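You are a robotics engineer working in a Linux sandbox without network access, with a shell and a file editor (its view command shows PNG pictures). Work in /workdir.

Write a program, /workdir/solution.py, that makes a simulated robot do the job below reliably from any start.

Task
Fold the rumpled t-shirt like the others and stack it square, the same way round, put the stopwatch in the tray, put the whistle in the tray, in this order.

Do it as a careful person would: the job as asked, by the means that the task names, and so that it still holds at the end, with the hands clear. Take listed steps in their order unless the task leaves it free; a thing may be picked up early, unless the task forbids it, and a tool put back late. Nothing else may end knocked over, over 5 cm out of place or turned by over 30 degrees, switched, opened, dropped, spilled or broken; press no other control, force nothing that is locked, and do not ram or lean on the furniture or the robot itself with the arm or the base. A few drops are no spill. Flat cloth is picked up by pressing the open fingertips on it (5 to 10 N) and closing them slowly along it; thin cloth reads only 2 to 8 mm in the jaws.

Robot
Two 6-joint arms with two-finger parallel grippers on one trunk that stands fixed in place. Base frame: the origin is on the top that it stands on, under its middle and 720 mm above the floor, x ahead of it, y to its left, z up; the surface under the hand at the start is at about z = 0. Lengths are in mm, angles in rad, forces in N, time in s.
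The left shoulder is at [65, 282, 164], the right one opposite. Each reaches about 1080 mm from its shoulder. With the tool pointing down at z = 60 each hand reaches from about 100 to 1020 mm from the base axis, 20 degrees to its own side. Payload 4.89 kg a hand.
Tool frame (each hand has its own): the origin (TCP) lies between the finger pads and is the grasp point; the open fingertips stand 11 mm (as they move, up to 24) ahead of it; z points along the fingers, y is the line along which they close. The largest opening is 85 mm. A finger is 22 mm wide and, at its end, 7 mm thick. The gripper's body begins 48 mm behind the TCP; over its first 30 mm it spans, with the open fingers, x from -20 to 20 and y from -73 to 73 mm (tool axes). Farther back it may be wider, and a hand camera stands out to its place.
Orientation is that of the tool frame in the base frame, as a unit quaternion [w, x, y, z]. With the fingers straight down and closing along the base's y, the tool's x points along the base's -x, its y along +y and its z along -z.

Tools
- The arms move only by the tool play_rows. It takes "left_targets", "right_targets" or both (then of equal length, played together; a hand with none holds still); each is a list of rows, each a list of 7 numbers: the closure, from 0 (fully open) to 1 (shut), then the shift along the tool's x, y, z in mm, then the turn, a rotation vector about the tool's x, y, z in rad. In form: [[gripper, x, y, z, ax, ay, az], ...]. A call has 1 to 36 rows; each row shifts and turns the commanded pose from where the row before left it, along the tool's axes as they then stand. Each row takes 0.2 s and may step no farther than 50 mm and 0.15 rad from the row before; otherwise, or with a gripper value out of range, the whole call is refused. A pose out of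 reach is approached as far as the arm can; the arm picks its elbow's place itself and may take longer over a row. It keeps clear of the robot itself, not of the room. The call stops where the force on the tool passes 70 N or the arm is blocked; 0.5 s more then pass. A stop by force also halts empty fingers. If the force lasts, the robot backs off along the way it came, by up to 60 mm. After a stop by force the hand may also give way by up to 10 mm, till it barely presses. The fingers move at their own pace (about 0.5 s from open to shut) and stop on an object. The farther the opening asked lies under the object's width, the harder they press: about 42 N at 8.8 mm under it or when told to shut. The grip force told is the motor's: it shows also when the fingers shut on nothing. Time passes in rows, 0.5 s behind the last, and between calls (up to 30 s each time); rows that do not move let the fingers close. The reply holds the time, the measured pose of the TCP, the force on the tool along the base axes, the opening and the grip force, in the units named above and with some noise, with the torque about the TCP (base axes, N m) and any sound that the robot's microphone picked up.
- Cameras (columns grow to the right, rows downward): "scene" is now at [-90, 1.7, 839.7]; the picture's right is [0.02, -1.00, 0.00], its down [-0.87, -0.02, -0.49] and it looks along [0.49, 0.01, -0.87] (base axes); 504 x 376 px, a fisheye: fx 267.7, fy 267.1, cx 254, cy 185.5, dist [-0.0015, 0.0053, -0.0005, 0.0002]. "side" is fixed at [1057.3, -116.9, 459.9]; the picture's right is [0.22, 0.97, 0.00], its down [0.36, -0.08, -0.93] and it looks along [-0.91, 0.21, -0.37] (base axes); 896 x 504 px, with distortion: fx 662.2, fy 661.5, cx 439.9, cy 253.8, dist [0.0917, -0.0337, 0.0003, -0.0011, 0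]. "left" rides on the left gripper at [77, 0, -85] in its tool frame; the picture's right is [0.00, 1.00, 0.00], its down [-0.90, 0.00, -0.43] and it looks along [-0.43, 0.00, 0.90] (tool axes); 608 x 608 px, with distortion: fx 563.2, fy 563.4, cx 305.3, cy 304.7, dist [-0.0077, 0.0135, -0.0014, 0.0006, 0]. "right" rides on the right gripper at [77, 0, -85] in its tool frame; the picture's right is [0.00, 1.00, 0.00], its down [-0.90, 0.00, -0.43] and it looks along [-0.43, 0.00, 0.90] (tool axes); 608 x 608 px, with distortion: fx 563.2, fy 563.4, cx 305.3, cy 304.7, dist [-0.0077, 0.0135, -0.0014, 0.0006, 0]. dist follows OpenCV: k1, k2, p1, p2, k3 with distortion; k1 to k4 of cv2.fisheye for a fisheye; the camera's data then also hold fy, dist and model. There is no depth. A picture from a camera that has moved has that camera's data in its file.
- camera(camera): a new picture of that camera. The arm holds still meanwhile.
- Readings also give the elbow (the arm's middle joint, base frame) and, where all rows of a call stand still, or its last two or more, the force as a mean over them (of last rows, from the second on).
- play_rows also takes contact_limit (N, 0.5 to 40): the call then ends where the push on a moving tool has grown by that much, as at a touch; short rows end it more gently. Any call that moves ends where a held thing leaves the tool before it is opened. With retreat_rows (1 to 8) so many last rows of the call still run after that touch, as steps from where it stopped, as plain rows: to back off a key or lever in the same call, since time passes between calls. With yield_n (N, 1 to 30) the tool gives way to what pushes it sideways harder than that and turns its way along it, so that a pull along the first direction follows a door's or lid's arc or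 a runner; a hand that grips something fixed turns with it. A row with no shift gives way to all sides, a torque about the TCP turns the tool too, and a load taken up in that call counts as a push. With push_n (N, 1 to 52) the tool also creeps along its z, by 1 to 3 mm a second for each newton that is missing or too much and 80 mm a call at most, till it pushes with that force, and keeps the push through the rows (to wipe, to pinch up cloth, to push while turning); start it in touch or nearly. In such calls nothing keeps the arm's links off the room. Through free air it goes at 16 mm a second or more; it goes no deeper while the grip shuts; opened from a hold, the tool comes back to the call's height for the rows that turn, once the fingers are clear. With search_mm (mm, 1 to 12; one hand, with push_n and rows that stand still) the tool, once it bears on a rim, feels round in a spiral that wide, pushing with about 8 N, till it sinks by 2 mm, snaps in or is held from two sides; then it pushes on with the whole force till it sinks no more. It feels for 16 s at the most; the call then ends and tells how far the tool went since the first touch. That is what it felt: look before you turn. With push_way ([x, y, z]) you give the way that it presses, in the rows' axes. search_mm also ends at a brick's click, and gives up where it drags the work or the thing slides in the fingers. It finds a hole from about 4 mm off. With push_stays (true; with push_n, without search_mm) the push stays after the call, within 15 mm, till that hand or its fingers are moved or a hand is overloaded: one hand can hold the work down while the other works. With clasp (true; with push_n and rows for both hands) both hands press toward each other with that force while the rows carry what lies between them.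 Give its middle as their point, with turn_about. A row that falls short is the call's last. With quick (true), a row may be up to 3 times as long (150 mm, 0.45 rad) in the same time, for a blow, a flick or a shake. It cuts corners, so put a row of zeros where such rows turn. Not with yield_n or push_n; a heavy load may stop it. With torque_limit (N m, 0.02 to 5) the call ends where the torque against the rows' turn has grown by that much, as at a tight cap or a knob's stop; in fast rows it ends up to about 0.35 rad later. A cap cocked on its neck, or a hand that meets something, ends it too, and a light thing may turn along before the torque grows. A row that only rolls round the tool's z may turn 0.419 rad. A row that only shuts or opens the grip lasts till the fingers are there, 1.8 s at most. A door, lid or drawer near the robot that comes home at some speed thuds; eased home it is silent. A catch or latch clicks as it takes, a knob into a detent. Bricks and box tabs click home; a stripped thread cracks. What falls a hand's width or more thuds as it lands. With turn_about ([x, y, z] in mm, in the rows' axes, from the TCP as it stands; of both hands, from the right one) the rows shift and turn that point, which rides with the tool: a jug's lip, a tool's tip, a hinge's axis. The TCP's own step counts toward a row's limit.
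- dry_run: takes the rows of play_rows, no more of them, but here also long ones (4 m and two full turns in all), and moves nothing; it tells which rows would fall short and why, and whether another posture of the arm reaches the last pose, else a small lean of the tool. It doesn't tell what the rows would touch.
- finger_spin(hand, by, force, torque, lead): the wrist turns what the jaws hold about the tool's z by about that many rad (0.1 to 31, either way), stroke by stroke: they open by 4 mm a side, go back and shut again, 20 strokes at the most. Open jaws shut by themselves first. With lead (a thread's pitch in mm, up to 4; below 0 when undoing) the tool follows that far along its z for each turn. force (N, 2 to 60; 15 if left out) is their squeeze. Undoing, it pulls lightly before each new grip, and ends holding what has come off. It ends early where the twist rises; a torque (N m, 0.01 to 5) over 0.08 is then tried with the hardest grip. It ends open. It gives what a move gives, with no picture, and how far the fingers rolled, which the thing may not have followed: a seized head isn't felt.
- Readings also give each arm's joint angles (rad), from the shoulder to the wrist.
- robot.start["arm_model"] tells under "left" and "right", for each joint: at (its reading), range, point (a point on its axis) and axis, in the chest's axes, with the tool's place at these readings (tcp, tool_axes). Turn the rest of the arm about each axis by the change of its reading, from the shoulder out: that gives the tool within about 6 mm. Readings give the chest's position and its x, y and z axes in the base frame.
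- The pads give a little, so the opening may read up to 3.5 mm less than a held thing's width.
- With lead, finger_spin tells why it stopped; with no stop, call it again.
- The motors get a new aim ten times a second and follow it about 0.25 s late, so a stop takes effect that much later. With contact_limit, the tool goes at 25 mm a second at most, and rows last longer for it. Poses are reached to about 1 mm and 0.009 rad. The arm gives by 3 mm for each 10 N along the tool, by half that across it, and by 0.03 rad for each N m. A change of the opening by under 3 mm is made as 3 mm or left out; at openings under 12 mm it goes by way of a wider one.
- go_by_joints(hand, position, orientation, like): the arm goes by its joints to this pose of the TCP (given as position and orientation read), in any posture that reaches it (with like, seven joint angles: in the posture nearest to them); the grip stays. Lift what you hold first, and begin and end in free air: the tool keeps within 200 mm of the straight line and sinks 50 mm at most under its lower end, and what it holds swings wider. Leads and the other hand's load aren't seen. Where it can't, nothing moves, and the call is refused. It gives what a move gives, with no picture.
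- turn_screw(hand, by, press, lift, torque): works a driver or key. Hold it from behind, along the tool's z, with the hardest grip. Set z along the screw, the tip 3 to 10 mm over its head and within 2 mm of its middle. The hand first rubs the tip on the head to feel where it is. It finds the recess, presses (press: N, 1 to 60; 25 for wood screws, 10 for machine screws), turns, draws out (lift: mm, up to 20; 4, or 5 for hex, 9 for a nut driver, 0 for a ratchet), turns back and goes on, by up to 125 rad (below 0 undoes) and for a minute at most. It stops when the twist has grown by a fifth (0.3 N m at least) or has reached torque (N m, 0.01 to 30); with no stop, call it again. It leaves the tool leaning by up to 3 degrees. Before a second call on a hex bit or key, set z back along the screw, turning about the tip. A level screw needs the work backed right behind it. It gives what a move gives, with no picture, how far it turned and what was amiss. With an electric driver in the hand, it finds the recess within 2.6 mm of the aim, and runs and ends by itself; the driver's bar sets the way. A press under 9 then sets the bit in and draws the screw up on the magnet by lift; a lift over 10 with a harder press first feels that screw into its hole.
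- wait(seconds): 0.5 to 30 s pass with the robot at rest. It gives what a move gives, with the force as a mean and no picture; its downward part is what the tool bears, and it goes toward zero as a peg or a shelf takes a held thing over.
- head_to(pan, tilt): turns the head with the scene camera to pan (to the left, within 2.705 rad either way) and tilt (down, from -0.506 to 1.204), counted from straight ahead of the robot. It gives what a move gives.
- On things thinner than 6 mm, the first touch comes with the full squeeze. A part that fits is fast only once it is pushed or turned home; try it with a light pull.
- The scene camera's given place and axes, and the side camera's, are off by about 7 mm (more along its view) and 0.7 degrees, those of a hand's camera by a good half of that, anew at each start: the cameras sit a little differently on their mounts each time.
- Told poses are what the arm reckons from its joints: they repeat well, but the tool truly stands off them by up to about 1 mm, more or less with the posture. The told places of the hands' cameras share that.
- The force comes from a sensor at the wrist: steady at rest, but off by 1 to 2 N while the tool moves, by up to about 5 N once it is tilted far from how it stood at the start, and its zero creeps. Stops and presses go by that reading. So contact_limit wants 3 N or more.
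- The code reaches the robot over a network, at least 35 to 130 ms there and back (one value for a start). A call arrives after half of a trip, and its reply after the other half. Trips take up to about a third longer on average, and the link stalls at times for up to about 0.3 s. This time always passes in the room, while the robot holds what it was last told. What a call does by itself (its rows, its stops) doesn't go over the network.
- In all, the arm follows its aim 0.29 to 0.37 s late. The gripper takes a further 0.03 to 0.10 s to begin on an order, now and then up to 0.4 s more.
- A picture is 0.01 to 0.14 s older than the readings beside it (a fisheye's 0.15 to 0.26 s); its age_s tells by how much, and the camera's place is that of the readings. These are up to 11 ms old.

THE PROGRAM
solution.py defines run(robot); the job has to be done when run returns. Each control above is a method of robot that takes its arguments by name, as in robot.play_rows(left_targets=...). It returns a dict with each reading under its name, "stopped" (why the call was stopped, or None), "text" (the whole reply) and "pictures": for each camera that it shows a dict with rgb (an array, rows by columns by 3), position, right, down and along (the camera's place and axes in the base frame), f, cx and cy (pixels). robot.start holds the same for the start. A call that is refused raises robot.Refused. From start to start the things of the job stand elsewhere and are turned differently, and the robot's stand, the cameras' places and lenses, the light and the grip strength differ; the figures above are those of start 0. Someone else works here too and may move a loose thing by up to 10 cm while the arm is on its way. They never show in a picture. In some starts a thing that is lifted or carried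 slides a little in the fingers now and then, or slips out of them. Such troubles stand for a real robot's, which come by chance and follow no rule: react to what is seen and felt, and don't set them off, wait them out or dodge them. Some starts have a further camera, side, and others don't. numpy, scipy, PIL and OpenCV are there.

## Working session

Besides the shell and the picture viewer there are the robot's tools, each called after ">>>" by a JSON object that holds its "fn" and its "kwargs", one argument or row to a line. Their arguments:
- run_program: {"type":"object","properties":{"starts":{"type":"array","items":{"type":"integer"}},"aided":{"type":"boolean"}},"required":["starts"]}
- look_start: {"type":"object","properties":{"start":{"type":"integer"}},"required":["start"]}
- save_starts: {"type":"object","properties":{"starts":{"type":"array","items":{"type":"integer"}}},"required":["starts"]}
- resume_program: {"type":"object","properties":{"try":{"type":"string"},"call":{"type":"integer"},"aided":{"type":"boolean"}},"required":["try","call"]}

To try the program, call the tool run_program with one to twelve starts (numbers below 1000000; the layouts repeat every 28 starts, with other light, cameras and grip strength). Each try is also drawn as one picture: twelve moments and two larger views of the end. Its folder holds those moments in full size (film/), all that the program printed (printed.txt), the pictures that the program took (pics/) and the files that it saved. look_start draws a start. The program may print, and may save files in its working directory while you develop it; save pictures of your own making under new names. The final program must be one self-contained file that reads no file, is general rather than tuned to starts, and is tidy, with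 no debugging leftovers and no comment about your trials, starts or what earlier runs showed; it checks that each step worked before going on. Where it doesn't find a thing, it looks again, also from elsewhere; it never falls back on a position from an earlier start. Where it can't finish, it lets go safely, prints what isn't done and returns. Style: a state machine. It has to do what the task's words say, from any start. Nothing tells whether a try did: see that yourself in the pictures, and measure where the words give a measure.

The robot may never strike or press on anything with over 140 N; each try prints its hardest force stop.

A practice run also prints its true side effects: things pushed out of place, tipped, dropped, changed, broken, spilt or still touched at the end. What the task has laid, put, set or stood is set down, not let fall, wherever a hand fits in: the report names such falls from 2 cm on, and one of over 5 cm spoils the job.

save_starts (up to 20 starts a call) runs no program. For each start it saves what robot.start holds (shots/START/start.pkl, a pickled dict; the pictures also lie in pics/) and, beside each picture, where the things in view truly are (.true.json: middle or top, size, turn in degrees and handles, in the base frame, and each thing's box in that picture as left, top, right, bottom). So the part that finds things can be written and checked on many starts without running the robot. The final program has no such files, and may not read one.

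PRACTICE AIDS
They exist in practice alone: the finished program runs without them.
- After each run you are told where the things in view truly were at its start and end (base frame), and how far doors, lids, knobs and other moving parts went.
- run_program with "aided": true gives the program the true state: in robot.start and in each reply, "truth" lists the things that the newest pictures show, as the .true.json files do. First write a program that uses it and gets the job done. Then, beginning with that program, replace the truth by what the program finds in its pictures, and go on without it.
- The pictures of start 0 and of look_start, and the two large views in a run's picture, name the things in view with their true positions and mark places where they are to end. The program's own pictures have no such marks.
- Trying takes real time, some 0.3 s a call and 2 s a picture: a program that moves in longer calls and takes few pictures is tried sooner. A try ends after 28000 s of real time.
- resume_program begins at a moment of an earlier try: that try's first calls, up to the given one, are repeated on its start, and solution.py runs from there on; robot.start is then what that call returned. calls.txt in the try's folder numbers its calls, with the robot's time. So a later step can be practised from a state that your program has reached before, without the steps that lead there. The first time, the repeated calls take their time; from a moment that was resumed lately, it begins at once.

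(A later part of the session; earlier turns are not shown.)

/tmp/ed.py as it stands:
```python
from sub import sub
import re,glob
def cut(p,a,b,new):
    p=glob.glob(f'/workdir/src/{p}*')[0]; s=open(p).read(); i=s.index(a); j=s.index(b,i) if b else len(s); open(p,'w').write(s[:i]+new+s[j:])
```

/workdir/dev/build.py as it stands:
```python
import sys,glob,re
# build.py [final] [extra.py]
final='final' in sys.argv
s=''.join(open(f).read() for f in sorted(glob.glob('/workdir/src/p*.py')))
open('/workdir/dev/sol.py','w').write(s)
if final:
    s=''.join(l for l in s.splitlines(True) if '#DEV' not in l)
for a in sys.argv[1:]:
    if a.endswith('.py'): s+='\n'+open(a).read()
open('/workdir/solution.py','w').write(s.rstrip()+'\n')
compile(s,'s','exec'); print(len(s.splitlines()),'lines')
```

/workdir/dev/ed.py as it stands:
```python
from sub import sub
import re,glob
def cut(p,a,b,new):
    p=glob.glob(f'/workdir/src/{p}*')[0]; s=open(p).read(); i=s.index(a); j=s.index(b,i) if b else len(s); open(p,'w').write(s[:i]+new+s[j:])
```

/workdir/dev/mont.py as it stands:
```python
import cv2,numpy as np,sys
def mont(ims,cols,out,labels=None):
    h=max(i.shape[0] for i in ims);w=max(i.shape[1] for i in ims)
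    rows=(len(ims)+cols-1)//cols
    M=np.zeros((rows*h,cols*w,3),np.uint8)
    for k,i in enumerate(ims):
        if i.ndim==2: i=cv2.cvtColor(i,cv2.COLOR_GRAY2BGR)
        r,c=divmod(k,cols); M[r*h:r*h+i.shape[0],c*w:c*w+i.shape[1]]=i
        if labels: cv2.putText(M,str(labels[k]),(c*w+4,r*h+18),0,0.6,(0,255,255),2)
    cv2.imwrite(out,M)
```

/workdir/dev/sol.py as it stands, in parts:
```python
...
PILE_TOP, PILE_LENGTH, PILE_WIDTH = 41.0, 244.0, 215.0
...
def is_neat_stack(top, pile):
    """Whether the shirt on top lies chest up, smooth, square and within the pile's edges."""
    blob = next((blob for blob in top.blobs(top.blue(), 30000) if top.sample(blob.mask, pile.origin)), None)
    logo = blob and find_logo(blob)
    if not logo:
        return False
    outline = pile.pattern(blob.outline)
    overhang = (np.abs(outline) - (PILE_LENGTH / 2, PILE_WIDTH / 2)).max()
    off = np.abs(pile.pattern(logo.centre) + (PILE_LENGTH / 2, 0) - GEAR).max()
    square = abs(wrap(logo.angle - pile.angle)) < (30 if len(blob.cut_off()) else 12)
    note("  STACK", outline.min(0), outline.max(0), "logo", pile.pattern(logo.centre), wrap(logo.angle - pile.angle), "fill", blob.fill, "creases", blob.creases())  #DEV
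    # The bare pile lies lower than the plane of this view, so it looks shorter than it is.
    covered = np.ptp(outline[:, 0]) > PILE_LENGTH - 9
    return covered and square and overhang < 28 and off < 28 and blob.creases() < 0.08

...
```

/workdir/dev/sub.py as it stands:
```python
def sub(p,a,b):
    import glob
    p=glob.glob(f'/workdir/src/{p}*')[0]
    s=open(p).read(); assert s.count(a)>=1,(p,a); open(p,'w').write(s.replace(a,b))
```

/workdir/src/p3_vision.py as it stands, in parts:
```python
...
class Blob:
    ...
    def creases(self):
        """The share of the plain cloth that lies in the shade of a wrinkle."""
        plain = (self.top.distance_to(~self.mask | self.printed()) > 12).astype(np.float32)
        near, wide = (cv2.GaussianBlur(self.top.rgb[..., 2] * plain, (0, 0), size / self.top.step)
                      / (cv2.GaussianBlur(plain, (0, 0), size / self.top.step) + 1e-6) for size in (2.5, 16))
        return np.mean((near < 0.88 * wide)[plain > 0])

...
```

>>> {"fn": "run_program", "kwargs": {
  "starts": [1000,1002,1003,1006,1007,1008,1009,1010,270,268,253,263],
  "aided": true
}}

```text
start 1000: the program ran to its end; ended at 24 s after 16 calls; force stops 0; side effects: none; picture: runs/046_start1000/film.png
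truly, at the start (base frame, mm): rumpled team t-shirt middle [380.0, -98.0, 26.0], its own corners (two of the hem, then the upper outer ends) [[436.0, -76.0, 6.0], [409.0, -123.0, 2.0], [372.0, -64.0, 1.0], [378.0, -244.0, 7.0]], the middle of its top edge [339.0, -135.0, 2.0], 20% lying open; stopwatch middle [214.0, 32.0, 10.0], turned 102.0 degrees; match tray top [216.0, 324.0, 4.0], turned 70.0 degrees; whistle middle [337.0, 527.0, 9.0], turned -118.0 degrees; folded team t-shirt middle [511.0, 256.0, 31.0], turned 99.0 degrees; folded team t-shirt middle [500.0, 245.0, 10.0], turned 96.0 degrees
truly, at the end (base frame, mm): rumpled team t-shirt middle [380.0, -98.0, 26.0], its own corners (two of the hem, then the upper outer ends) [[436.0, -76.0, 6.0], [409.0, -123.0, 2.0], [372.0, -64.0, 1.0], [378.0, -244.0, 7.0]], the middle of its top edge [339.0, -135.0, 2.0], 20% lying open; stopwatch middle [214.0, 32.0, 10.0], turned 102.0 degrees; match tray top [216.0, 324.0, 4.0], turned 70.0 degrees; whistle middle [337.0, 527.0, 9.0], turned -118.0 degrees; folded team t-shirt middle [511.0, 256.0, 31.0], turned 99.0 degrees; folded team t-shirt middle [500.0, 245.0, 10.0], turned 96.0 degrees; tray middle [216.0, 324.0, 15.0], turned 70.0 degrees

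start 1002: the program ran to its end; ended at 27 s after 16 calls; force stops 0; side effects: none; picture: runs/046_start1002/film.png
truly, at the start (base frame, mm): rumpled team t-shirt middle [440.0, -216.0, 26.0], its own corners (two of the hem, then the upper outer ends) [[481.0, -172.0, 6.0], [476.0, -226.0, 2.0], [418.0, -189.0, 1.0], [502.0, -348.0, 7.0]], the middle of its top edge [420.0, -267.0, 2.0], 20% lying open; stopwatch middle [220.0, 366.0, 10.0], turned -115.0 degrees; match tray top [233.0, 213.0, 4.0], turned -177.0 degrees; whistle middle [355.0, 433.0, 9.0], turned 41.0 degrees; folded team t-shirt middle [511.0, 162.0, 31.0], turned 83.0 degrees; folded team t-shirt middle [502.0, 166.0, 10.0], turned 81.0 degrees
truly, at the end (base frame, mm): rumpled team t-shirt middle [440.0, -216.0, 26.0], its own corners (two of the hem, then the upper outer ends) [[481.0, -172.0, 6.0], [476.0, -226.0, 2.0], [418.0, -189.0, 1.0], [502.0, -348.0, 7.0]], the middle of its top edge [420.0, -267.0, 2.0], 20% lying open; stopwatch middle [220.0, 366.0, 10.0], turned -115.0 degrees; match tray top [233.0, 213.0, 4.0], turned -177.0 degrees; whistle middle [355.0, 433.0, 9.0], turned 41.0 degrees; folded team t-shirt middle [511.0, 162.0, 31.0], turned 83.0 degrees; folded team t-shirt middle [502.0, 166.0, 10.0], turned 81.0 degrees; tray middle [233.0, 213.0, 15.0], turned -177.0 degrees

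start 1003: the program ran to its end; ended at 27 s after 16 calls; force stops 0; side effects: none; picture: runs/046_start1003/film.png
truly, at the start (base frame, mm): rumpled team t-shirt middle [384.0, -223.0, 26.0], its own corners (two of the hem, then the upper outer ends) [[444.0, -215.0, 6.0], [406.0, -254.0, 2.0], [384.0, -188.0, 1.0], [348.0, -365.0, 7.0]], the middle of its top edge [336.0, -250.0, 2.0], 20% lying open; stopwatch middle [239.0, 52.0, 10.0], turned -110.0 degrees; match tray top [214.0, 295.0, 4.0], turned -121.0 degrees; whistle middle [417.0, 308.0, 9.0], turned 25.0 degrees; folded team t-shirt middle [497.0, 53.0, 31.0], turned 109.0 degrees; folded team t-shirt middle [488.0, 41.0, 10.0], turned 107.0 degrees
truly, at the end (base frame, mm): rumpled team t-shirt middle [384.0, -223.0, 26.0], its own corners (two of the hem, then the upper outer ends) [[444.0, -215.0, 6.0], [406.0, -254.0, 2.0], [384.0, -188.0, 1.0], [348.0, -365.0, 7.0]], the middle of its top edge [336.0, -250.0, 2.0], 20% lying open; stopwatch middle [239.0, 52.0, 10.0], turned -110.0 degrees; match tray top [214.0, 295.0, 4.0], turned -121.0 degrees; whistle middle [417.0, 308.0, 9.0], turned 25.0 degrees; folded team t-shirt middle [497.0, 53.0, 31.0], turned 109.0 degrees; folded team t-shirt middle [488.0, 41.0, 10.0], turned 107.0 degrees; tray middle [214.0, 295.0, 15.0], turned -121.0 degrees

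start 1006: the program ran to its end; ended at 34 s after 22 calls; force stops 0; side effects: none; picture: runs/046_start1006/film.png
truly, at the start (base frame, mm): rumpled team t-shirt middle [308.0, -240.0, 26.0], its own corners (two of the hem, then the upper outer ends) [[366.0, -227.0, 6.0], [332.0, -269.0, 2.0], [304.0, -206.0, 1.0], [283.0, -384.0, 7.0]], the middle of its top edge [262.0, -271.0, 2.0], 20% lying open; stopwatch middle [206.0, -65.0, 10.0], turned 98.0 degrees; match tray top [209.0, 219.0, 4.0], turned 126.0 degrees; whistle middle [340.0, 362.0, 9.0], turned 105.0 degrees; folded team t-shirt middle [501.0, 176.0, 31.0], turned 85.0 degrees; folded team t-shirt middle [492.0, 178.0, 10.0], turned 82.0 degrees; tray middle [209.0, 219.0, 15.0], turned 126.0 degrees
truly, at the end (base frame, mm): rumpled team t-shirt middle [308.0, -240.0, 26.0], its own corners (two of the hem, then the upper outer ends) [[366.0, -227.0, 6.0], [332.0, -269.0, 2.0], [304.0, -206.0, 1.0], [283.0, -384.0, 7.0]], the middle of its top edge [262.0, -271.0, 2.0], 20% lying open; stopwatch middle [206.0, -65.0, 10.0], turned 98.0 degrees; match tray top [209.0, 219.0, 4.0], turned 126.0 degrees; whistle middle [340.0, 362.0, 9.0], turned 105.0 degrees; folded team t-shirt middle [501.0, 176.0, 31.0], turned 85.0 degrees; folded team t-shirt middle [492.0, 178.0, 10.0], turned 82.0 degrees; tray middle [209.0, 219.0, 15.0], turned 126.0 degrees

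start 1007: the program ran to its end; ended at 26 s after 16 calls; force stops 0; side effects: none; picture: runs/046_start1007/film.png
truly, at the start (base frame, mm): rumpled team t-shirt middle [392.0, -307.0, 26.0], its own corners (two of the hem, then the upper outer ends) [[437.0, -268.0, 6.0], [427.0, -321.0, 2.0], [372.0, -278.0, 1.0], [438.0, -445.0, 7.0]], the middle of its top edge [366.0, -356.0, 2.0], 21% lying open; stopwatch middle [230.0, 423.0, 10.0], turned -67.0 degrees; match tray top [224.0, 269.0, 4.0], turned 94.0 degrees; whistle middle [404.0, 403.0, 9.0], turned -63.0 degrees; folded team t-shirt middle [501.0, 165.0, 31.0], turned 104.0 degrees; folded team t-shirt middle [490.0, 152.0, 10.0], turned 101.0 degrees
truly, at the end (base frame, mm): rumpled team t-shirt middle [392.0, -307.0, 26.0], its own corners (two of the hem, then the upper outer ends) [[437.0, -268.0, 6.0], [427.0, -321.0, 2.0], [372.0, -278.0, 1.0], [438.0, -445.0, 7.0]], the middle of its top edge [366.0, -356.0, 2.0], 21% lying open; stopwatch middle [230.0, 423.0, 10.0], turned -67.0 degrees; match tray top [224.0, 269.0, 4.0], turned 94.0 degrees; whistle middle [404.0, 403.0, 9.0], turned -63.0 degrees; folded team t-shirt middle [501.0, 165.0, 31.0], turned 104.0 degrees; folded team t-shirt middle [490.0, 152.0, 10.0], turned 101.0 degrees; tray middle [224.0, 269.0, 15.0], turned 94.0 degrees

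start 1008: the program ran to its end; ended at 31 s after 22 calls; force stops 0; side effects: none; picture: runs/046_start1008/film.png
truly, at the start (base frame, mm): rumpled team t-shirt middle [376.0, -319.0, 26.0], its own corners (two of the hem, then the upper outer ends) [[434.0, -306.0, 6.0], [400.0, -348.0, 2.0], [372.0, -285.0, 1.0], [353.0, -464.0, 7.0]], the middle of its top edge [330.0, -350.0, 2.0], 21% lying open; stopwatch middle [206.0, 53.0, 10.0], turned 140.0 degrees; match tray top [214.0, 258.0, 4.0], turned -90.0 degrees; whistle middle [421.0, 385.0, 9.0], turned -13.0 degrees; folded team t-shirt middle [493.0, 163.0, 31.0], turned 107.0 degrees; folded team t-shirt middle [484.0, 150.0, 10.0], turned 104.0 degrees; tray middle [214.0, 258.0, 15.0], turned -90.0 degrees
truly, at the end (base frame, mm): rumpled team t-shirt middle [376.0, -319.0, 26.0], its own corners (two of the hem, then the upper outer ends) [[434.0, -306.0, 6.0], [400.0, -348.0, 2.0], [372.0, -285.0, 1.0], [353.0, -464.0, 7.0]], the middle of its top edge [330.0, -350.0, 2.0], 21% lying open; stopwatch middle [206.0, 53.0, 10.0], turned 140.0 degrees; match tray top [214.0, 258.0, 4.0], turned -90.0 degrees; whistle middle [421.0, 385.0, 9.0], turned -13.0 degrees; folded team t-shirt middle [493.0, 163.0, 31.0], turned 107.0 degrees; folded team t-shirt middle [484.0, 150.0, 10.0], turned 104.0 degrees; tray middle [214.0, 258.0, 15.0], turned -90.0 degrees

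start 1009: the program ran to its end; ended at 24 s after 16 calls; force stops 0; side effects: none; picture: runs/046_start1009/film.png
truly, at the start (base frame, mm): rumpled team t-shirt middle [348.0, -226.0, 26.0], its own corners (two of the hem, then the upper outer ends) [[407.0, -215.0, 6.0], [371.0, -256.0, 2.0], [345.0, -192.0, 1.0], [319.0, -369.0, 7.0]], the middle of its top edge [301.0, -255.0, 2.0], 20% lying open; stopwatch middle [106.0, -37.0, 10.0], turned -33.0 degrees; match tray top [220.0, 288.0, 4.0], turned 127.0 degrees; whistle middle [433.0, 413.0, 9.0], turned 94.0 degrees; folded team t-shirt middle [493.0, 157.0, 31.0], turned 91.0 degrees; folded team t-shirt middle [484.0, 152.0, 10.0], turned 89.0 degrees; tray middle [220.0, 288.0, 15.0], turned 127.0 degrees
truly, at the end (base frame, mm): rumpled team t-shirt middle [348.0, -226.0, 26.0], its own corners (two of the hem, then the upper outer ends) [[407.0, -215.0, 6.0], [371.0, -256.0, 2.0], [345.0, -192.0, 1.0], [319.0, -369.0, 7.0]], the middle of its top edge [301.0, -255.0, 2.0], 20% lying open; stopwatch middle [106.0, -37.0, 10.0], turned -33.0 degrees; match tray top [220.0, 288.0, 4.0], turned 127.0 degrees; whistle middle [433.0, 413.0, 9.0], turned 94.0 degrees; folded team t-shirt middle [493.0, 157.0, 31.0], turned 91.0 degrees; folded team t-shirt middle [484.0, 152.0, 10.0], turned 89.0 degrees; tray middle [220.0, 288.0, 15.0], turned 127.0 degrees

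start 1010: the program ran to its end; ended at 39 s after 18 calls; force stops 0; side effects: none; picture: runs/046_start1010/film.png
truly, at the start (base frame, mm): rumpled team t-shirt middle [207.0, 187.0, 26.0], its own corners (two of the hem, then the upper outer ends) [[160.0, 150.0, 6.0], [173.0, 202.0, 2.0], [225.0, 157.0, 1.0], [166.0, 327.0, 7.0]], the middle of its top edge [235.0, 234.0, 2.0], 20% lying open; stopwatch middle [253.0, -133.0, 10.0], turned -4.0 degrees; match tray top [304.0, -290.0, 4.0], turned -92.0 degrees; whistle middle [301.0, -439.0, 9.0], turned -87.0 degrees; leaflet middle [727.0, 50.0, 133.0], turned 90.0 degrees
truly, at the end (base frame, mm): rumpled team t-shirt middle [207.0, 187.0, 26.0], its own corners (two of the hem, then the upper outer ends) [[160.0, 150.0, 6.0], [173.0, 202.0, 2.0], [225.0, 157.0, 1.0], [166.0, 327.0, 7.0]], the middle of its top edge [235.0, 234.0, 2.0], 20% lying open; stopwatch middle [253.0, -133.0, 10.0], turned -4.0 degrees; match tray top [304.0, -290.0, 4.0], turned -92.0 degrees; whistle middle [301.0, -439.0, 9.0], turned -87.0 degrees; folded team t-shirt middle [64.0, -195.0, 31.0], turned -88.0 degrees; folded team t-shirt middle [72.0, -190.0, 10.0], turned -91.0 degrees; leaflet middle [727.0, 50.0, 133.0], turned 90.0 degrees; tray middle [304.0, -290.0, 15.0], turned -92.0 degrees; plough rest middle [916.0, 350.0, 14.0], turned 90.0 degrees

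start 270: the program ran to its end; ended at 24 s after 16 calls; force stops 0; side effects: none; picture: runs/046_start270/film.png
truly, at the start (base frame, mm): rumpled team t-shirt middle [391.0, -221.0, 26.0], its own corners (two of the hem, then the upper outer ends) [[439.0, -187.0, 6.0], [424.0, -238.0, 2.0], [374.0, -191.0, 1.0], [424.0, -363.0, 7.0]], the middle of its top edge [360.0, -268.0, 2.0], 20% lying open; stopwatch middle [106.0, -5.0, 10.0], turned -117.0 degrees; match tray top [193.0, 209.0, 4.0], turned -67.0 degrees; whistle middle [319.0, 437.0, 9.0], turned -57.0 degrees
truly, at the end (base frame, mm): rumpled team t-shirt middle [391.0, -221.0, 26.0], its own corners (two of the hem, then the upper outer ends) [[439.0, -187.0, 6.0], [424.0, -238.0, 2.0], [374.0, -191.0, 1.0], [424.0, -363.0, 7.0]], the middle of its top edge [360.0, -268.0, 2.0], 20% lying open; stopwatch middle [106.0, -5.0, 10.0], turned -117.0 degrees; match tray top [193.0, 209.0, 4.0], turned -67.0 degrees; whistle middle [319.0, 437.0, 9.0], turned -57.0 degrees; folded team t-shirt middle [512.0, 204.0, 31.0], turned 102.0 degrees; folded team t-shirt middle [501.0, 192.0, 10.0], turned 99.0 degrees

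start 268: the program ran to its end; ended at 35 s after 18 calls; force stops 0; side effects: none; picture: runs/046_start268/film.png
truly, at the start (base frame, mm): rumpled team t-shirt middle [279.0, 210.0, 26.0], its own corners (two of the hem, then the upper outer ends) [[222.0, 196.0, 6.0], [255.0, 238.0, 2.0], [284.0, 176.0, 1.0], [300.0, 355.0, 7.0]], the middle of its top edge [325.0, 242.0, 2.0], 20% lying open; stopwatch middle [384.0, -50.0, 10.0], turned 116.0 degrees; match tray top [369.0, -330.0, 4.0], turned 172.0 degrees; whistle middle [419.0, -178.0, 9.0], turned -115.0 degrees; leaflet middle [777.0, 100.0, 133.0], turned 90.0 degrees; tray middle [369.0, -330.0, 15.0], turned 172.0 degrees
truly, at the end (base frame, mm): rumpled team t-shirt middle [279.0, 210.0, 26.0], its own corners (two of the hem, then the upper outer ends) [[222.0, 196.0, 6.0], [255.0, 238.0, 2.0], [284.0, 176.0, 1.0], [300.0, 355.0, 7.0]], the middle of its top edge [325.0, 242.0, 2.0], 20% lying open; stopwatch middle [384.0, -50.0, 10.0], turned 116.0 degrees; match tray top [369.0, -330.0, 4.0], turned 172.0 degrees; whistle middle [419.0, -178.0, 9.0], turned -115.0 degrees; folded team t-shirt middle [80.0, -204.0, 31.0], turned -86.0 degrees; folded team t-shirt middle [91.0, -197.0, 10.0], turned -89.0 degrees; leaflet middle [777.0, 100.0, 133.0], turned 90.0 degrees

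start 253: the program ran to its end; ended at 24 s after 16 calls; force stops 0; side effects: none; picture: runs/046_start253/film.png
truly, at the start (base frame, mm): rumpled team t-shirt middle [348.0, -226.0, 26.0], its own corners (two of the hem, then the upper outer ends) [[407.0, -215.0, 6.0], [371.0, -255.0, 2.0], [345.0, -191.0, 1.0], [319.0, -369.0, 7.0]], the middle of its top edge [301.0, -255.0, 2.0], 20% lying open; stopwatch middle [106.0, -36.0, 10.0], turned -33.0 degrees; match tray top [220.0, 288.0, 4.0], turned 127.0 degrees; whistle middle [433.0, 413.0, 9.0], turned 94.0 degrees; folded team t-shirt middle [493.0, 157.0, 31.0], turned 91.0 degrees; folded team t-shirt middle [484.0, 152.0, 10.0], turned 89.0 degrees
truly, at the end (base frame, mm): rumpled team t-shirt middle [348.0, -226.0, 26.0], its own corners (two of the hem, then the upper outer ends) [[407.0, -215.0, 6.0], [371.0, -255.0, 2.0], [345.0, -191.0, 1.0], [319.0, -369.0, 7.0]], the middle of its top edge [301.0, -255.0, 2.0], 20% lying open; stopwatch middle [106.0, -36.0, 10.0], turned -33.0 degrees; match tray top [220.0, 288.0, 4.0], turned 127.0 degrees; whistle middle [433.0, 413.0, 9.0], turned 94.0 degrees; folded team t-shirt middle [493.0, 157.0, 31.0], turned 91.0 degrees; folded team t-shirt middle [484.0, 152.0, 10.0], turned 89.0 degrees; tray middle [220.0, 288.0, 15.0], turned 127.0 degrees

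start 263: the program ran to its end; ended at 25 s after 16 calls; force stops 0; side effects: none; picture: runs/046_start263/film.png
truly, at the start (base frame, mm): rumpled team t-shirt middle [362.0, -281.0, 26.0], its own corners (two of the hem, then the upper outer ends) [[410.0, -246.0, 6.0], [395.0, -298.0, 2.0], [344.0, -251.0, 1.0], [396.0, -423.0, 7.0]], the middle of its top edge [331.0, -328.0, 2.0], 20% lying open; stopwatch middle [165.0, -34.0, 10.0], turned 137.0 degrees; match tray top [245.0, 335.0, 4.0], turned 80.0 degrees; whistle middle [430.0, 388.0, 9.0], turned -72.0 degrees; folded team t-shirt middle [489.0, 143.0, 31.0], turned 90.0 degrees; folded team t-shirt middle [480.0, 140.0, 10.0], turned 87.0 degrees
truly, at the end (base frame, mm): rumpled team t-shirt middle [362.0, -281.0, 26.0], its own corners (two of the hem, then the upper outer ends) [[410.0, -246.0, 6.0], [395.0, -298.0, 2.0], [344.0, -251.0, 1.0], [396.0, -423.0, 7.0]], the middle of its top edge [331.0, -328.0, 2.0], 20% lying open; stopwatch middle [165.0, -34.0, 10.0], turned 137.0 degrees; match tray top [245.0, 335.0, 4.0], turned 80.0 degrees; whistle middle [430.0, 388.0, 9.0], turned -72.0 degrees; folded team t-shirt middle [489.0, 143.0, 31.0], turned 90.0 degrees; folded team t-shirt middle [480.0, 140.0, 10.0], turned 87.0 degrees; tray middle [245.0, 335.0, 15.0], turned 80.0 degrees
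```

```bash
cd /workdir; for d in runs/046*; do echo $d $(grep -h "shift\|squint\|TROUBLE" $d/log.txt); grep -h "RES" $d/log.txt; done
```

```text
runs/046_start1000 shift 0.98 [1, 3] squint left [3.43, 0.29] shift 0.98 [1, 1] squint right [0.5, 2.5]
RES left [-1.56, -0.74] with [1.72, 1.24] without [3.45, 1.11]
RES right [-0.41, -1.21] with [0.63, 0.04] without [-0.79, 0.03]
runs/046_start1002 shift 0.99 [1, 2] squint left [8.6, 1.8] shift 0.98 [1, 1] squint right [-2.5, -2.5]
RES left [-4.18, -1.36] with [1.47, 1.77] without [5.43, 2.43]
RES right [-0.46, 1.71] with [2.24, 1.29] without [1.31, 3.09]
runs/046_start1003 shift 0.98 [2, 1] squint left [-10.0, 0.5] shift 0.98 [0, 1] squint right [3.0, -15.5]
RES left [4.21, 2.71] with [-0.27, 0.58] without [0.04, 5.22]
RES right [5.18, 5.96] with [1.12, 0.03] without [8.44, 1.77]
runs/046_start1006 shift 0.99 [0, 3] squint left [6.0, -2.5] shift 0.97 [1, 2] squint right [12.4, -7.8]
RES left [-1.98, -2.58] with [0.65, 0.18] without [3.65, -0.82]
RES right [7.32, 0.29] with [1.67, 1.36] without [-2.14, -4.64]
runs/046_start1007 shift 0.99 [1, 2] squint left [-12.4, -9.2] shift 0.98 [0, 2] squint right [0.0, -12.0]
RES left [7.67, -0.86] with [-0.75, 0.88] without [-6.64, -3.57]
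RES right [3.0, 5.2] with [-1.16, 0.22] without [-6.61, 0.85]
runs/046_start1008 shift 0.98 [1, 1] squint left [-13.5, -5.5] shift 0.97 [1, 2] squint right [-2.75, -16.0]
RES left [7.22, 0.99] with [0.45, 0.43] without [-5.59, -2.05]
RES right [2.82, 7.61] with [1.09, 0.33] without [-6.36, 1.32]
runs/046_start1009 shift 0.98 [1, 1] squint left [-8.5, -0.5] shift 0.96 [1, 2] squint right [-8.6, 6.2]
RES left [3.81, 1.89] with [-1.16, -2.38] without [-5.16, -2.38]
RES right [-5.27, -0.54] with [-0.36, 0.57] without [2.84, 3.62]
runs/046_start1010 shift 0.97 [1, 4] squint left [-2.56, 1.78] shift 0.95 [1, 2] squint right [9.5, 0.0]
RES left [0.66, 1.41] with [-2.0, 4.0] without [-2.0, 2.0]
RES right [4.11, -2.38] with [-2.7, -0.9] without [-6.66, 1.2]
runs/046_start253 shift 0.99 [1, 2] squint left [7.5, -2.0] shift 0.97 [1, 1] squint right [-4.67, 1.67]
RES left [-2.75, -2.74] with [-0.14, 0.88] without [3.77, -0.91]
RES right [-2.44, 0.45] with [-0.16, 1.04] without [0.79, 2.97]
runs/046_start263 shift 0.98 [1, 1] squint left [-4.5, 4.5] shift 0.97 [1, 2] squint right [-2.25, 1.0]
RES left [0.83, 3.07] with [1.01, 0.63] without [-1.99, 2.63]
RES right [-1.22, 0.13] with [0.01, 1.63] without [0.01, 1.63]
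runs/046_start268 shift 0.96 [2, 1] squint left [5.0, -6.75] shift 0.98 [1, 1] squint right [4.33, 6.33]
RES left [-0.47, -4.17] with [2.09, 6.68] without [2.73, 9.86]
RES right [0.29, -3.83] with [-0.78, -2.33] without [-3.9, 0.2]
runs/046_start270 shift 0.99 [1, 1] squint left [-6.5, 18.5] shift 0.99 [0, 2] squint right [4.0, 2.0]
RES left [-1.8, 9.64] with [-0.51, -0.35] without [-3.13, 8.16]
RES right [1.23, -1.87] with [1.62, 0.67] without [0.81, 2.72]
```

```bash
cd /workdir; PYTHONPATH=dev:$PYTHONPATH python3 - <<'E'
from ed import *
sub('p4','''    covered = np.ptp(outline[:, 0]) > PILE_LENGTH - 9
    return covered and square and overhang < 28 and off < 28 and blob.creases() < 0.08''','''    larger = np.ptp(outline, axis=0) - (PILE_LENGTH, PILE_WIDTH)
    sized = larger[0] > -9 and larger.max() < 27
    return sized and square and overhang < 24 and off < 25 and blob.creases() < 0.08''')
E
python3 dev/build.py
```

```text
1803 lines
```

>>> {"fn": "run_program", "kwargs": {
  "starts": [1010,310,324,338,352,366,380,394],
  "aided": true
}}

```text
start 1010: the program ran to its end; ended at 718 s after 285 calls; force stops 0; side effects: none; picture: runs/047_start1010/film.png
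truly, at the start (base frame, mm): rumpled team t-shirt middle [207.0, 187.0, 26.0], its own corners (two of the hem, then the upper outer ends) [[160.0, 150.0, 6.0], [173.0, 202.0, 2.0], [225.0, 157.0, 1.0], [166.0, 327.0, 7.0]], the middle of its top edge [235.0, 234.0, 2.0], 20% lying open; stopwatch middle [253.0, -133.0, 10.0], turned -4.0 degrees; match tray top [304.0, -290.0, 4.0], turned -92.0 degrees; whistle middle [301.0, -439.0, 9.0], turned -87.0 degrees; leaflet middle [727.0, 50.0, 133.0], turned 90.0 degrees
truly, at the end (base frame, mm): rumpled team t-shirt middle [410.0, 108.0, 7.0], its own corners (two of the hem, then the upper outer ends) [[516.0, 374.0, 16.0], [217.0, 318.0, 17.0], [206.0, -47.0, 1.0], [449.0, 13.0, 11.0]], the middle of its top edge [439.0, 28.0, 2.0], 71% lying open; stopwatch middle [278.0, -128.0, 10.0], turned 7.0 degrees; match tray top [304.0, -290.0, 4.0], turned -92.0 degrees; whistle middle [301.0, -439.0, 9.0], turned -87.0 degrees; leaflet middle [727.0, 50.0, 133.0], turned 90.0 degrees
Setback in spread: no free way for the arms
Setback in spread: a hand has no cloth in it
Setback in spread: stopped in row 1 (right hand): the held thing left the tool; the commanded pose is now the measured one
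Setback in hang_out: the shirt didn't hang by a corner
Setback in hang_out: the shirt didn't hang by a corner
Setback in hang_out: the shirt didn't hang by a corner
Setback in hang_out: the shirt didn't hang by a corner
Setback in hang_out: the shirt didn't hang by a corner
Not done: the t-shirt isn't neatly on its pile
Not done: the stopwatch isn't in the tray
Not done: the whistle isn't in the tray

start 310: the program ran to its end; ended at 286 s after 123 calls; force stops 0; side effects: none; picture: runs/047_start310/film.png
truly, at the start (base frame, mm): rumpled team t-shirt middle [207.0, 187.0, 26.0], its own corners (two of the hem, then the upper outer ends) [[160.0, 150.0, 6.0], [173.0, 202.0, 2.0], [225.0, 157.0, 1.0], [166.0, 327.0, 7.0]], the middle of its top edge [235.0, 234.0, 2.0], 20% lying open; stopwatch middle [253.0, -133.0, 10.0], turned -4.0 degrees; match tray top [304.0, -290.0, 4.0], turned -92.0 degrees; whistle middle [301.0, -439.0, 9.0], turned -87.0 degrees; leaflet middle [727.0, 50.0, 133.0], turned 90.0 degrees
truly, at the end (base frame, mm): rumpled team t-shirt middle [55.0, -191.0, 53.0], its own corners (two of the hem, then the upper outer ends) [[171.0, -128.0, 43.0], [168.0, -218.0, 43.0], [86.0, -154.0, 42.0], [68.0, -204.0, 59.0]], the middle of its top edge [178.0, -193.0, 49.0], 28% lying open; stopwatch middle [305.0, -261.0, 14.0], turned -3.0 degrees; match tray top [304.0, -290.0, 4.0], turned -92.0 degrees; whistle middle [311.0, -337.0, 13.0], turned -26.0 degrees; leaflet middle [727.0, 50.0, 133.0], turned 90.0 degrees

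start 324: the program ran to its end; ended at 282 s after 123 calls; force stops 0; side effects: none; picture: runs/047_start324/film.png
truly, at the start (base frame, mm): rumpled team t-shirt middle [279.0, 211.0, 26.0], its own corners (two of the hem, then the upper outer ends) [[221.0, 196.0, 6.0], [255.0, 239.0, 2.0], [284.0, 176.0, 1.0], [300.0, 355.0, 7.0]], the middle of its top edge [325.0, 242.0, 2.0], 20% lying open; stopwatch middle [384.0, -50.0, 10.0], turned 116.0 degrees; match tray top [369.0, -330.0, 4.0], turned 172.0 degrees; whistle middle [419.0, -178.0, 9.0], turned -115.0 degrees; tray middle [369.0, -330.0, 15.0], turned 172.0 degrees; leaflet middle [777.0, 100.0, 133.0], turned 90.0 degrees
truly, at the end (base frame, mm): rumpled team t-shirt middle [69.0, -202.0, 52.0], its own corners (two of the hem, then the upper outer ends) [[188.0, -151.0, 43.0], [172.0, -208.0, 43.0], [100.0, -158.0, 42.0], [93.0, -233.0, 50.0]], the middle of its top edge [192.0, -195.0, 45.0], 28% lying open; stopwatch middle [392.0, -335.0, 14.0], turned 82.0 degrees; match tray top [369.0, -330.0, 4.0], turned 172.0 degrees; whistle middle [326.0, -322.0, 13.0], turned -107.0 degrees; leaflet middle [777.0, 100.0, 133.0], turned 90.0 degrees; tray middle [369.0, -330.0, 15.0], turned 172.0 degrees

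start 338: the program ran to its end; ended at 267 s after 128 calls; force stops 0; side effects: none; picture: runs/047_start338/film.png
truly, at the start (base frame, mm): rumpled team t-shirt middle [207.0, 187.0, 26.0], its own corners (two of the hem, then the upper outer ends) [[160.0, 150.0, 6.0], [173.0, 202.0, 2.0], [225.0, 157.0, 1.0], [166.0, 327.0, 7.0]], the middle of its top edge [235.0, 234.0, 2.0], 20% lying open; stopwatch middle [253.0, -133.0, 10.0], turned -4.0 degrees; match tray top [304.0, -290.0, 4.0], turned -92.0 degrees; whistle middle [301.0, -439.0, 9.0], turned -87.0 degrees; leaflet middle [727.0, 50.0, 133.0], turned 90.0 degrees
truly, at the end (base frame, mm): rumpled team t-shirt middle [53.0, -196.0, 54.0], its own corners (two of the hem, then the upper outer ends) [[148.0, -168.0, 50.0], [153.0, -221.0, 43.0], [67.0, -167.0, 43.0], [91.0, -230.0, 53.0]], the middle of its top edge [180.0, -201.0, 43.0], 28% lying open; stopwatch middle [305.0, -261.0, 14.0], turned -2.0 degrees; match tray top [304.0, -290.0, 4.0], turned -92.0 degrees; whistle middle [296.0, -338.0, 13.0], turned -25.0 degrees; leaflet middle [727.0, 50.0, 133.0], turned 90.0 degrees

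start 352: the program ran to its end; ended at 296 s after 121 calls; force stops 0; side effects: none; picture: runs/047_start352/film.png
truly, at the start (base frame, mm): rumpled team t-shirt middle [279.0, 211.0, 26.0], its own corners (two of the hem, then the upper outer ends) [[221.0, 196.0, 6.0], [255.0, 239.0, 2.0], [284.0, 176.0, 1.0], [300.0, 355.0, 7.0]], the middle of its top edge [325.0, 242.0, 2.0], 20% lying open; stopwatch middle [384.0, -50.0, 10.0], turned 116.0 degrees; match tray top [369.0, -330.0, 4.0], turned 172.0 degrees; whistle middle [419.0, -178.0, 9.0], turned -115.0 degrees; leaflet middle [777.0, 100.0, 133.0], turned 90.0 degrees; tray middle [369.0, -330.0, 15.0], turned 172.0 degrees
truly, at the end (base frame, mm): rumpled team t-shirt middle [71.0, -204.0, 54.0], its own corners (two of the hem, then the upper outer ends) [[165.0, -168.0, 43.0], [162.0, -217.0, 45.0], [106.0, -168.0, 42.0], [91.0, -218.0, 64.0]], the middle of its top edge [196.0, -188.0, 42.0], 29% lying open; stopwatch middle [396.0, -333.0, 14.0], turned 81.0 degrees; match tray top [369.0, -330.0, 4.0], turned 172.0 degrees; whistle middle [327.0, -321.0, 13.0], turned -102.0 degrees; leaflet middle [777.0, 100.0, 133.0], turned 90.0 degrees; tray middle [369.0, -330.0, 15.0], turned 172.0 degrees

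start 366: the program ran to its end; ended at 291 s after 127 calls; force stops 0; side effects: none; picture: runs/047_start366/film.png
truly, at the start (base frame, mm): rumpled team t-shirt middle [207.0, 187.0, 26.0], its own corners (two of the hem, then the upper outer ends) [[160.0, 150.0, 6.0], [173.0, 202.0, 2.0], [225.0, 157.0, 1.0], [166.0, 327.0, 7.0]], the middle of its top edge [235.0, 234.0, 2.0], 20% lying open; stopwatch middle [253.0, -133.0, 10.0], turned -4.0 degrees; match tray top [304.0, -290.0, 4.0], turned -92.0 degrees; whistle middle [301.0, -439.0, 9.0], turned -87.0 degrees; tray middle [304.0, -290.0, 15.0], turned -92.0 degrees; leaflet middle [727.0, 50.0, 133.0], turned 90.0 degrees
truly, at the end (base frame, mm): rumpled team t-shirt middle [56.0, -194.0, 52.0], its own corners (two of the hem, then the upper outer ends) [[163.0, -142.0, 49.0], [156.0, -207.0, 43.0], [79.0, -159.0, 42.0], [72.0, -231.0, 52.0]], the middle of its top edge [181.0, -191.0, 44.0], 28% lying open; stopwatch middle [305.0, -260.0, 14.0], turned -3.0 degrees; match tray top [304.0, -290.0, 4.0], turned -92.0 degrees; whistle middle [296.0, -336.0, 13.0], turned -28.0 degrees; leaflet middle [727.0, 50.0, 133.0], turned 90.0 degrees

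start 380: the program ran to its end; ended at 275 s after 120 calls; force stops 0; side effects: none; picture: runs/047_start380/film.png
truly, at the start (base frame, mm): rumpled team t-shirt middle [279.0, 210.0, 26.0], its own corners (two of the hem, then the upper outer ends) [[222.0, 196.0, 6.0], [255.0, 238.0, 2.0], [284.0, 176.0, 1.0], [300.0, 355.0, 7.0]], the middle of its top edge [325.0, 242.0, 2.0], 20% lying open; stopwatch middle [384.0, -50.0, 10.0], turned 116.0 degrees; match tray top [369.0, -330.0, 4.0], turned 172.0 degrees; whistle middle [419.0, -178.0, 9.0], turned -115.0 degrees; leaflet middle [777.0, 100.0, 133.0], turned 90.0 degrees; tray middle [369.0, -330.0, 15.0], turned 172.0 degrees
truly, at the end (base frame, mm): rumpled team t-shirt middle [64.0, -204.0, 54.0], its own corners (two of the hem, then the upper outer ends) [[170.0, -170.0, 43.0], [150.0, -214.0, 46.0], [88.0, -163.0, 42.0], [96.0, -244.0, 54.0]], the middle of its top edge [192.0, -197.0, 44.0], 29% lying open; stopwatch middle [394.0, -332.0, 14.0], turned 81.0 degrees; match tray top [369.0, -330.0, 4.0], turned 171.0 degrees; whistle middle [326.0, -322.0, 13.0], turned -103.0 degrees; leaflet middle [777.0, 100.0, 133.0], turned 90.0 degrees; tray middle [369.0, -330.0, 15.0], turned 171.0 degrees

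start 394: the program ran to its end; ended at 278 s after 126 calls; force stops 0; side effects: none; picture: runs/047_start394/film.png
truly, at the start (base frame, mm): rumpled team t-shirt middle [207.0, 187.0, 26.0], its own corners (two of the hem, then the upper outer ends) [[160.0, 150.0, 6.0], [173.0, 202.0, 2.0], [225.0, 157.0, 1.0], [166.0, 327.0, 7.0]], the middle of its top edge [235.0, 234.0, 2.0], 20% lying open; stopwatch middle [253.0, -133.0, 10.0], turned -4.0 degrees; match tray top [304.0, -290.0, 4.0], turned -92.0 degrees; whistle middle [301.0, -439.0, 9.0], turned -87.0 degrees; tray middle [304.0, -290.0, 15.0], turned -92.0 degrees; leaflet middle [727.0, 50.0, 133.0], turned 90.0 degrees
truly, at the end (base frame, mm): rumpled team t-shirt middle [52.0, -190.0, 53.0], its own corners (two of the hem, then the upper outer ends) [[170.0, -143.0, 43.0], [157.0, -202.0, 43.0], [79.0, -153.0, 42.0], [79.0, -211.0, 50.0]], the middle of its top edge [173.0, -194.0, 45.0], 28% lying open; stopwatch middle [307.0, -261.0, 14.0], turned -2.0 degrees; match tray top [304.0, -290.0, 4.0], turned -92.0 degrees; whistle middle [300.0, -338.0, 13.0], turned -26.0 degrees; leaflet middle [727.0, 50.0, 133.0], turned 90.0 degrees
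```

```bash
cd /workdir; grep -v "rows\|edge \|picture\|plan \| T " runs/047_start1010/log.txt | cut -c1-170 | head -150; cat dev/v.py; python3 dev/v.py 047 'd*png' 260 1010
```

```text
STATE calibrate 0.0
  shift 0.98 [1, 4]
  squint left [-2.71, 1.86]
  shift 0.95 [1, 2]
  squint right [9.5, 0.0]
STATE survey 9.8
  routes [-33.0, 20.0] 12
  found pile [62.0, -193.0] 180.0 242.0 220.0
STATE inspect 26.0
  SHIRT area 36596 box [192.03, 190.36] 238.19 221.18 match 0.19 logo False [198.07, 377.69] 309.92 ([235.0, 234.0, 2.0], 80.0, 0.2)
  flat 0.38 0.0 [20.0, 150.0] share 0.21 creases 0.13 [0.0, 0.84]
STATE hang_out 29.0
  tail tip [383.21, 80.05]
  stretch 550 [-0.5, -0.4, 0.0, -0.1, 0.35, 0.4, 0.5]
STATE inspect 79.1
  SHIRT area 124308 box [362.89, 233.93] 562.03 361.8 match 0.63 logo True [462.97, 387.07] -139.76 ([447.0, 384.0, 2.0], 33.0, 0.66)
  flat 1.0 0.11 [150.0, 76.0] share 0.71 creases 0.0 [1.0, 0.67]
STATE spread 82.8
  spread top [[273.31, 476.89, 0.0], [523.68, 186.02, 0.0]] from 40.72 ahead 7.0
  stretch 423.79 [0.07, 1.49, 3.44]
STATE inspect 109.5
  SHIRT area 176764 box [378.56, 156.72] 538.45 476.96 match 0.87 logo True [624.22, 185.88] -172.73 ([605.0, 181.0, 2.0], 24.0, 0.95)
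  flat 1.0 1.0 [150.0, 150.0] share 1.01 creases 0.01 [1.0, 1.0]
STATE halve 117.5
STATE inspect 136.9
  SHIRT area 97024 box [379.21, 200.57] 443.62 268.12 match 0.37 logo True [513.83, 203.46] 182.47 ([498.0, 202.0, 2.0], 31.0, 0.5)
  halved [30.0, 5.0, 17.0, -0.0, 29.0] [263.0, 264.0, 266.0, 267.0, 264.0] turn -1.82 0.79 creases 0.0
STATE stack 139.8
  found pile [62.0, -194.0] 180.0 242.0 220.0
  stack from [[269.92, 305.55, 0.0], [468.71, 307.78, 0.0]] side -1
  routes [-21.0, -60.0, -79.0, 3.0] 27
STATE pat_down 180.1
  TROUBLE stopped in row 2 (right hand): the force on the tool changed by as much as was asked; the commanded pose now lies on the row's line, as far along as the tool go
STATE check_stack 194.1
  routes [-109.0, -68.0, -135.0, 13.0] 25
  STACK [-132.0, -108.0] [190.0, 104.0] logo [14.4, 0.0] -1.14 fill 0.72 creases 0.0
STATE unstack 200.2
  tail tip [365.87, 147.02]
  stretch 530 [0.05, 0.45, 0.75, 0.35, 1.65, 2.7]
STATE inspect 251.0
  SHIRT area 96700 box [301.0, 237.8] 558.0 252.0 match 0.35 logo False [65.19, 469.76] 304.42 ([264.0, 462.0, 25.0], 27.0, 0.52)
  flat 0.03 0.85 [150.0, 13.0] share 0.55 creases 0.01 [0.7, 0.0]
STATE spread 254.5
  spread top [[270.48, 485.28, 0.0], [27.44, 272.78, 0.0]] from 671.16 ahead 7.0
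  routes [-58.0, -58.0, -50.0, -58.0, -100.0, -93.0, -93.0, -93.0, -75.0, -100.0, -75.0, -93.0, -75.0, -75.0, -93.0, -93.0] 23
SETBACK no free way for the arms
STATE inspect 265.5
  SHIRT area 96452 box [302.0, 237.8] 558.0 254.0 match 0.35 logo False [63.97, 469.58] 304.67 ([264.0, 462.0, 25.0], 27.0, 0.52)
  flat 0.02 0.85 [150.0, 10.0] share 0.55 creases 0.02 [0.74, 0.0]
STATE spread 268.0
  spread right [[26.84, 272.43, 0.0], [191.39, -24.1, 0.0]] from 389.03 ahead 7.0
SETBACK a hand has no cloth in it
STATE inspect 298.9
  SHIRT area 97596 box [300.48, 232.6] 554.35 257.24 match 0.19 logo True [168.86, 501.86] -78.17 ([262.0, 459.0, 23.0], 25.0, 0.53)
  halved [150.0, 9.0, -7.0, -46.0, -40.0] [150.0, 150.0, 150.0, 218.0, 320.0] turn -42.13 -28.24 creases 0.01
  flat 0.43 0.96 [150.0, 22.0] share 0.56 creases 0.01 [0.0, 0.0]
STATE spread 302.0
  spread left [[300.74, 490.13, 0.0], [398.75, 131.39, 0.0]] from 15.28 ahead 7.0
  stretch 431.89 [0.03, 0.88, 2.09, 3.57]
STATE inspect 330.8
  SHIRT area 165852 box [349.77, 145.87] 484.53 483.76 match 0.78 logo False [299.9, 383.51] 288.09 ([309.0, 363.0, 2.0], 23.0, 0.88)
  flat 1.0 1.0 [150.0, 150.0] share 0.95 creases 0.01 [0.05, 1.0]
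STATE spread 335.3
  spread right [[185.08, 279.59, 0.0], [297.58, -111.89, 0.0]] from 376.03 ahead 7.0
  TROUBLE stopped in row 1 (right hand): the held thing left the tool; the commanded pose is now the measured one
SETBACK stopped in row 1 (right hand): the held thing left the tool; the commanded pose is now the measured one
STATE inspect 372.8
  SHIRT area 24956 box [387.13, 387.59] 199.46 170.0 match 0.18 logo False [198.21, 309.12] 69.61 ([463.0, 458.0, 2.0], 117.0, 0.14)
  flat 0.05 0.0 [20.0, 20.0] share 0.14 creases 0.16 [0.0, 1.0]
STATE hang_out 375.9
SETBACK the shirt didn't hang by a corner
STATE inspect 404.0
  SHIRT area 36084 box [394.01, 482.43] 273.5 200.3 match 0.19 logo False [781.57, 453.61] 183.97 ([432.0, 449.0, 4.0], 98.0, 0.2)
  flat 0.0 0.71 [20.0, 20.0] share 0.21 creases 0.15 [0.0, 0.0]
STATE hang_out 409.7
SETBACK the shirt didn't hang by a corner
STATE inspect 436.6
  SHIRT area 52748 box [396.28, 407.3] 363.51 185.41 match 0.28 logo False [332.2, 518.79] -26.76 ([408.0, 434.0, 9.0], 66.0, 0.27)
  flat 0.98 0.0 [20.0, 20.0] share 0.3 creases 0.12 [0.0, 1.0]
STATE hang_out 442.4
SETBACK the shirt didn't hang by a corner
STATE inspect 472.7
  SHIRT area 41952 box [366.21, 429.89] 334.73 170.57 match 0.26 logo False [-36.35, 470.5] 353.2 ([399.0, 414.0, 20.0], 73.0, 0.22)
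  flat 0.0 0.96 [20.0, 20.0] share 0.24 creases 0.15 [0.0, 0.0]
STATE hang_out 478.7
SETBACK the shirt didn't hang by a corner
STATE inspect 504.1
  SHIRT area 49632 box [386.29, 412.03] 353.34 207.51 match 0.24 logo False [456.99, 296.86] 152.33 ([368.0, 492.0, 10.0], 73.0, 0.26)
  flat 0.72 0.0 [20.0, 20.0] share 0.28 creases 0.16 [0.0, 0.88]
STATE hang_out 509.9
SETBACK the shirt didn't hang by a corner
STATE inspect 536.5
  SHIRT area 50052 box [381.42, 438.34] 304.55 225.11 match 0.2 logo False [521.52, 507.19] 169.99 ([326.0, 453.0, 42.0], 80.0, 0.26)
  flat 0.58 0.0 [118.0, 20.0] share 0.29 creases 0.17 [0.84, 0.0]
STATE hang_out 542.4
  tail tip [359.96, 172.91]
  stretch 490 [-0.1, 0.2, 0.85, 2.1]
STATE inspect 587.5
  SHIRT area 86808 box [184.33, 235.12] 430.66 360.58 match 0.38 logo False [-17.03, 426.03] 315.16 ([176.0, 232.0, 2.0], 42.0, 0.47)
  flat 0.0 1.0 [150.0, 9.0] share 0.5 creases 0.06 [0.81, 0.0]
STATE spread 591.3
  spread hem [[182.45, -14.85, 0.0], [424.01, 211.39, 0.0]] from 493.12 ahead 90
  stretch 430.97 [-0.95, -0.35, -0.3, -0.5, -0.35, -0.3]
STATE inspect 625.3
  SHIRT area 94720 box [400.72, 243.81] 472.25 375.48 match 0.44 logo False [251.8, 175.38] 41.02 ([264.0, 184.0, 2.0], 40.0, 0.52)
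  flat 1.0 0.17 [10.0, 147.0] share 0.54 creases 0.07 [0.6, 1.0]
STATE spread 630.0
  spread top [[207.88, 355.2, 0.0], [448.21, 88.56, 0.0]] from 402.03 ahead 7.0
  stretch 398.97 [-0.84, 0.57, 2.46]
STATE inspect 658.5
  SHIRT area 136540 box [361.77, 180.15] 504.24 393.77 match 0.56 logo False [669.41, 188.32] 178.29 ([484.0, 217.0, 8.0], 34.0, 0.73)
  flat 0.0 1.0 [150.0, 142.0] share 0.78 creases 0.05 [0.98, 0.19]
STATE spread 663.0
  spread left [[185.73, 56.3, 0.0], [549.58, 80.56, 0.0]] from 453.81 ahead 7.0
  stretch 404.66 [0.28, 0.4, 3.96]
STATE inspect 708.4
  SHIRT area 132432 box [365.17, 143.25] 428.39 393.68 match -0.26 logo True [368.18, 183.13] -64.89 ([439.0, 28.0, 2.0], 37.0, 0.71)
  flat 0.0 0.0 [97.0, 18.0] share 0.76 creases 0.03 [0.0, 0.95]
"""v.py RUNPREFIX PATTERN [H] [starts]: montage of dev pictures, one row a start (wrapped)"""
import sys,glob,os,pickle,cv2,numpy as np
sys.path.insert(0,'/workdir/dev')
from mont import mont
run,pat=sys.argv[1:3]; H=int(sys.argv[3]) if len(sys.argv)>3 else 300
only=sys.argv[4].split(',') if len(sys.argv)>4 else None
ims=[]
for d in sorted(glob.glob(f'/workdir/runs/{run}*'),key=lambda x:(x[:17],int(x.split('start')[1]))):
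    st=d.split('start')[1]
    if only and st not in only: continue
    fs=sorted({f for p in pat.split(',') for f in glob.glob(d+'/'+p)},key=lambda f:os.path.basename(f)[1:])
    for f in fs:
        if f.endswith('pkl'):
            im=pickle.load(open(f,'rb'))['vars']['rgb'][...,::-1]
            if im.shape[1]>800: im=im[:,int(os.environ.get('X0',0)):int(os.environ.get('X1',700))]
            im=np.clip(im*(125/max(60,im.mean()*1.15)),0,255).astype(np.uint8)
        else: im=cv2.imread(f)
        im=np.ascontiguousarray(cv2.resize(im,(int(im.shape[1]*H/im.shape[0]),H),interpolation=cv2.INTER_AREA))
        cv2.putText(im,st+' '+os.path.basename(f)[1:-4][:14],(3,13),0,0.45,(0,255,255),1); ims.append(im)
rows=[[]]
for im in ims:
    if sum(i.shape[1] for i in rows[-1])+im.shape[1]>int(os.environ.get('W',1800)): rows.append([])
    rows[-1].append(im)
mont([np.hstack(x) for x in rows],1,'/workdir/v/a.png'); print(len(ims))
18
```

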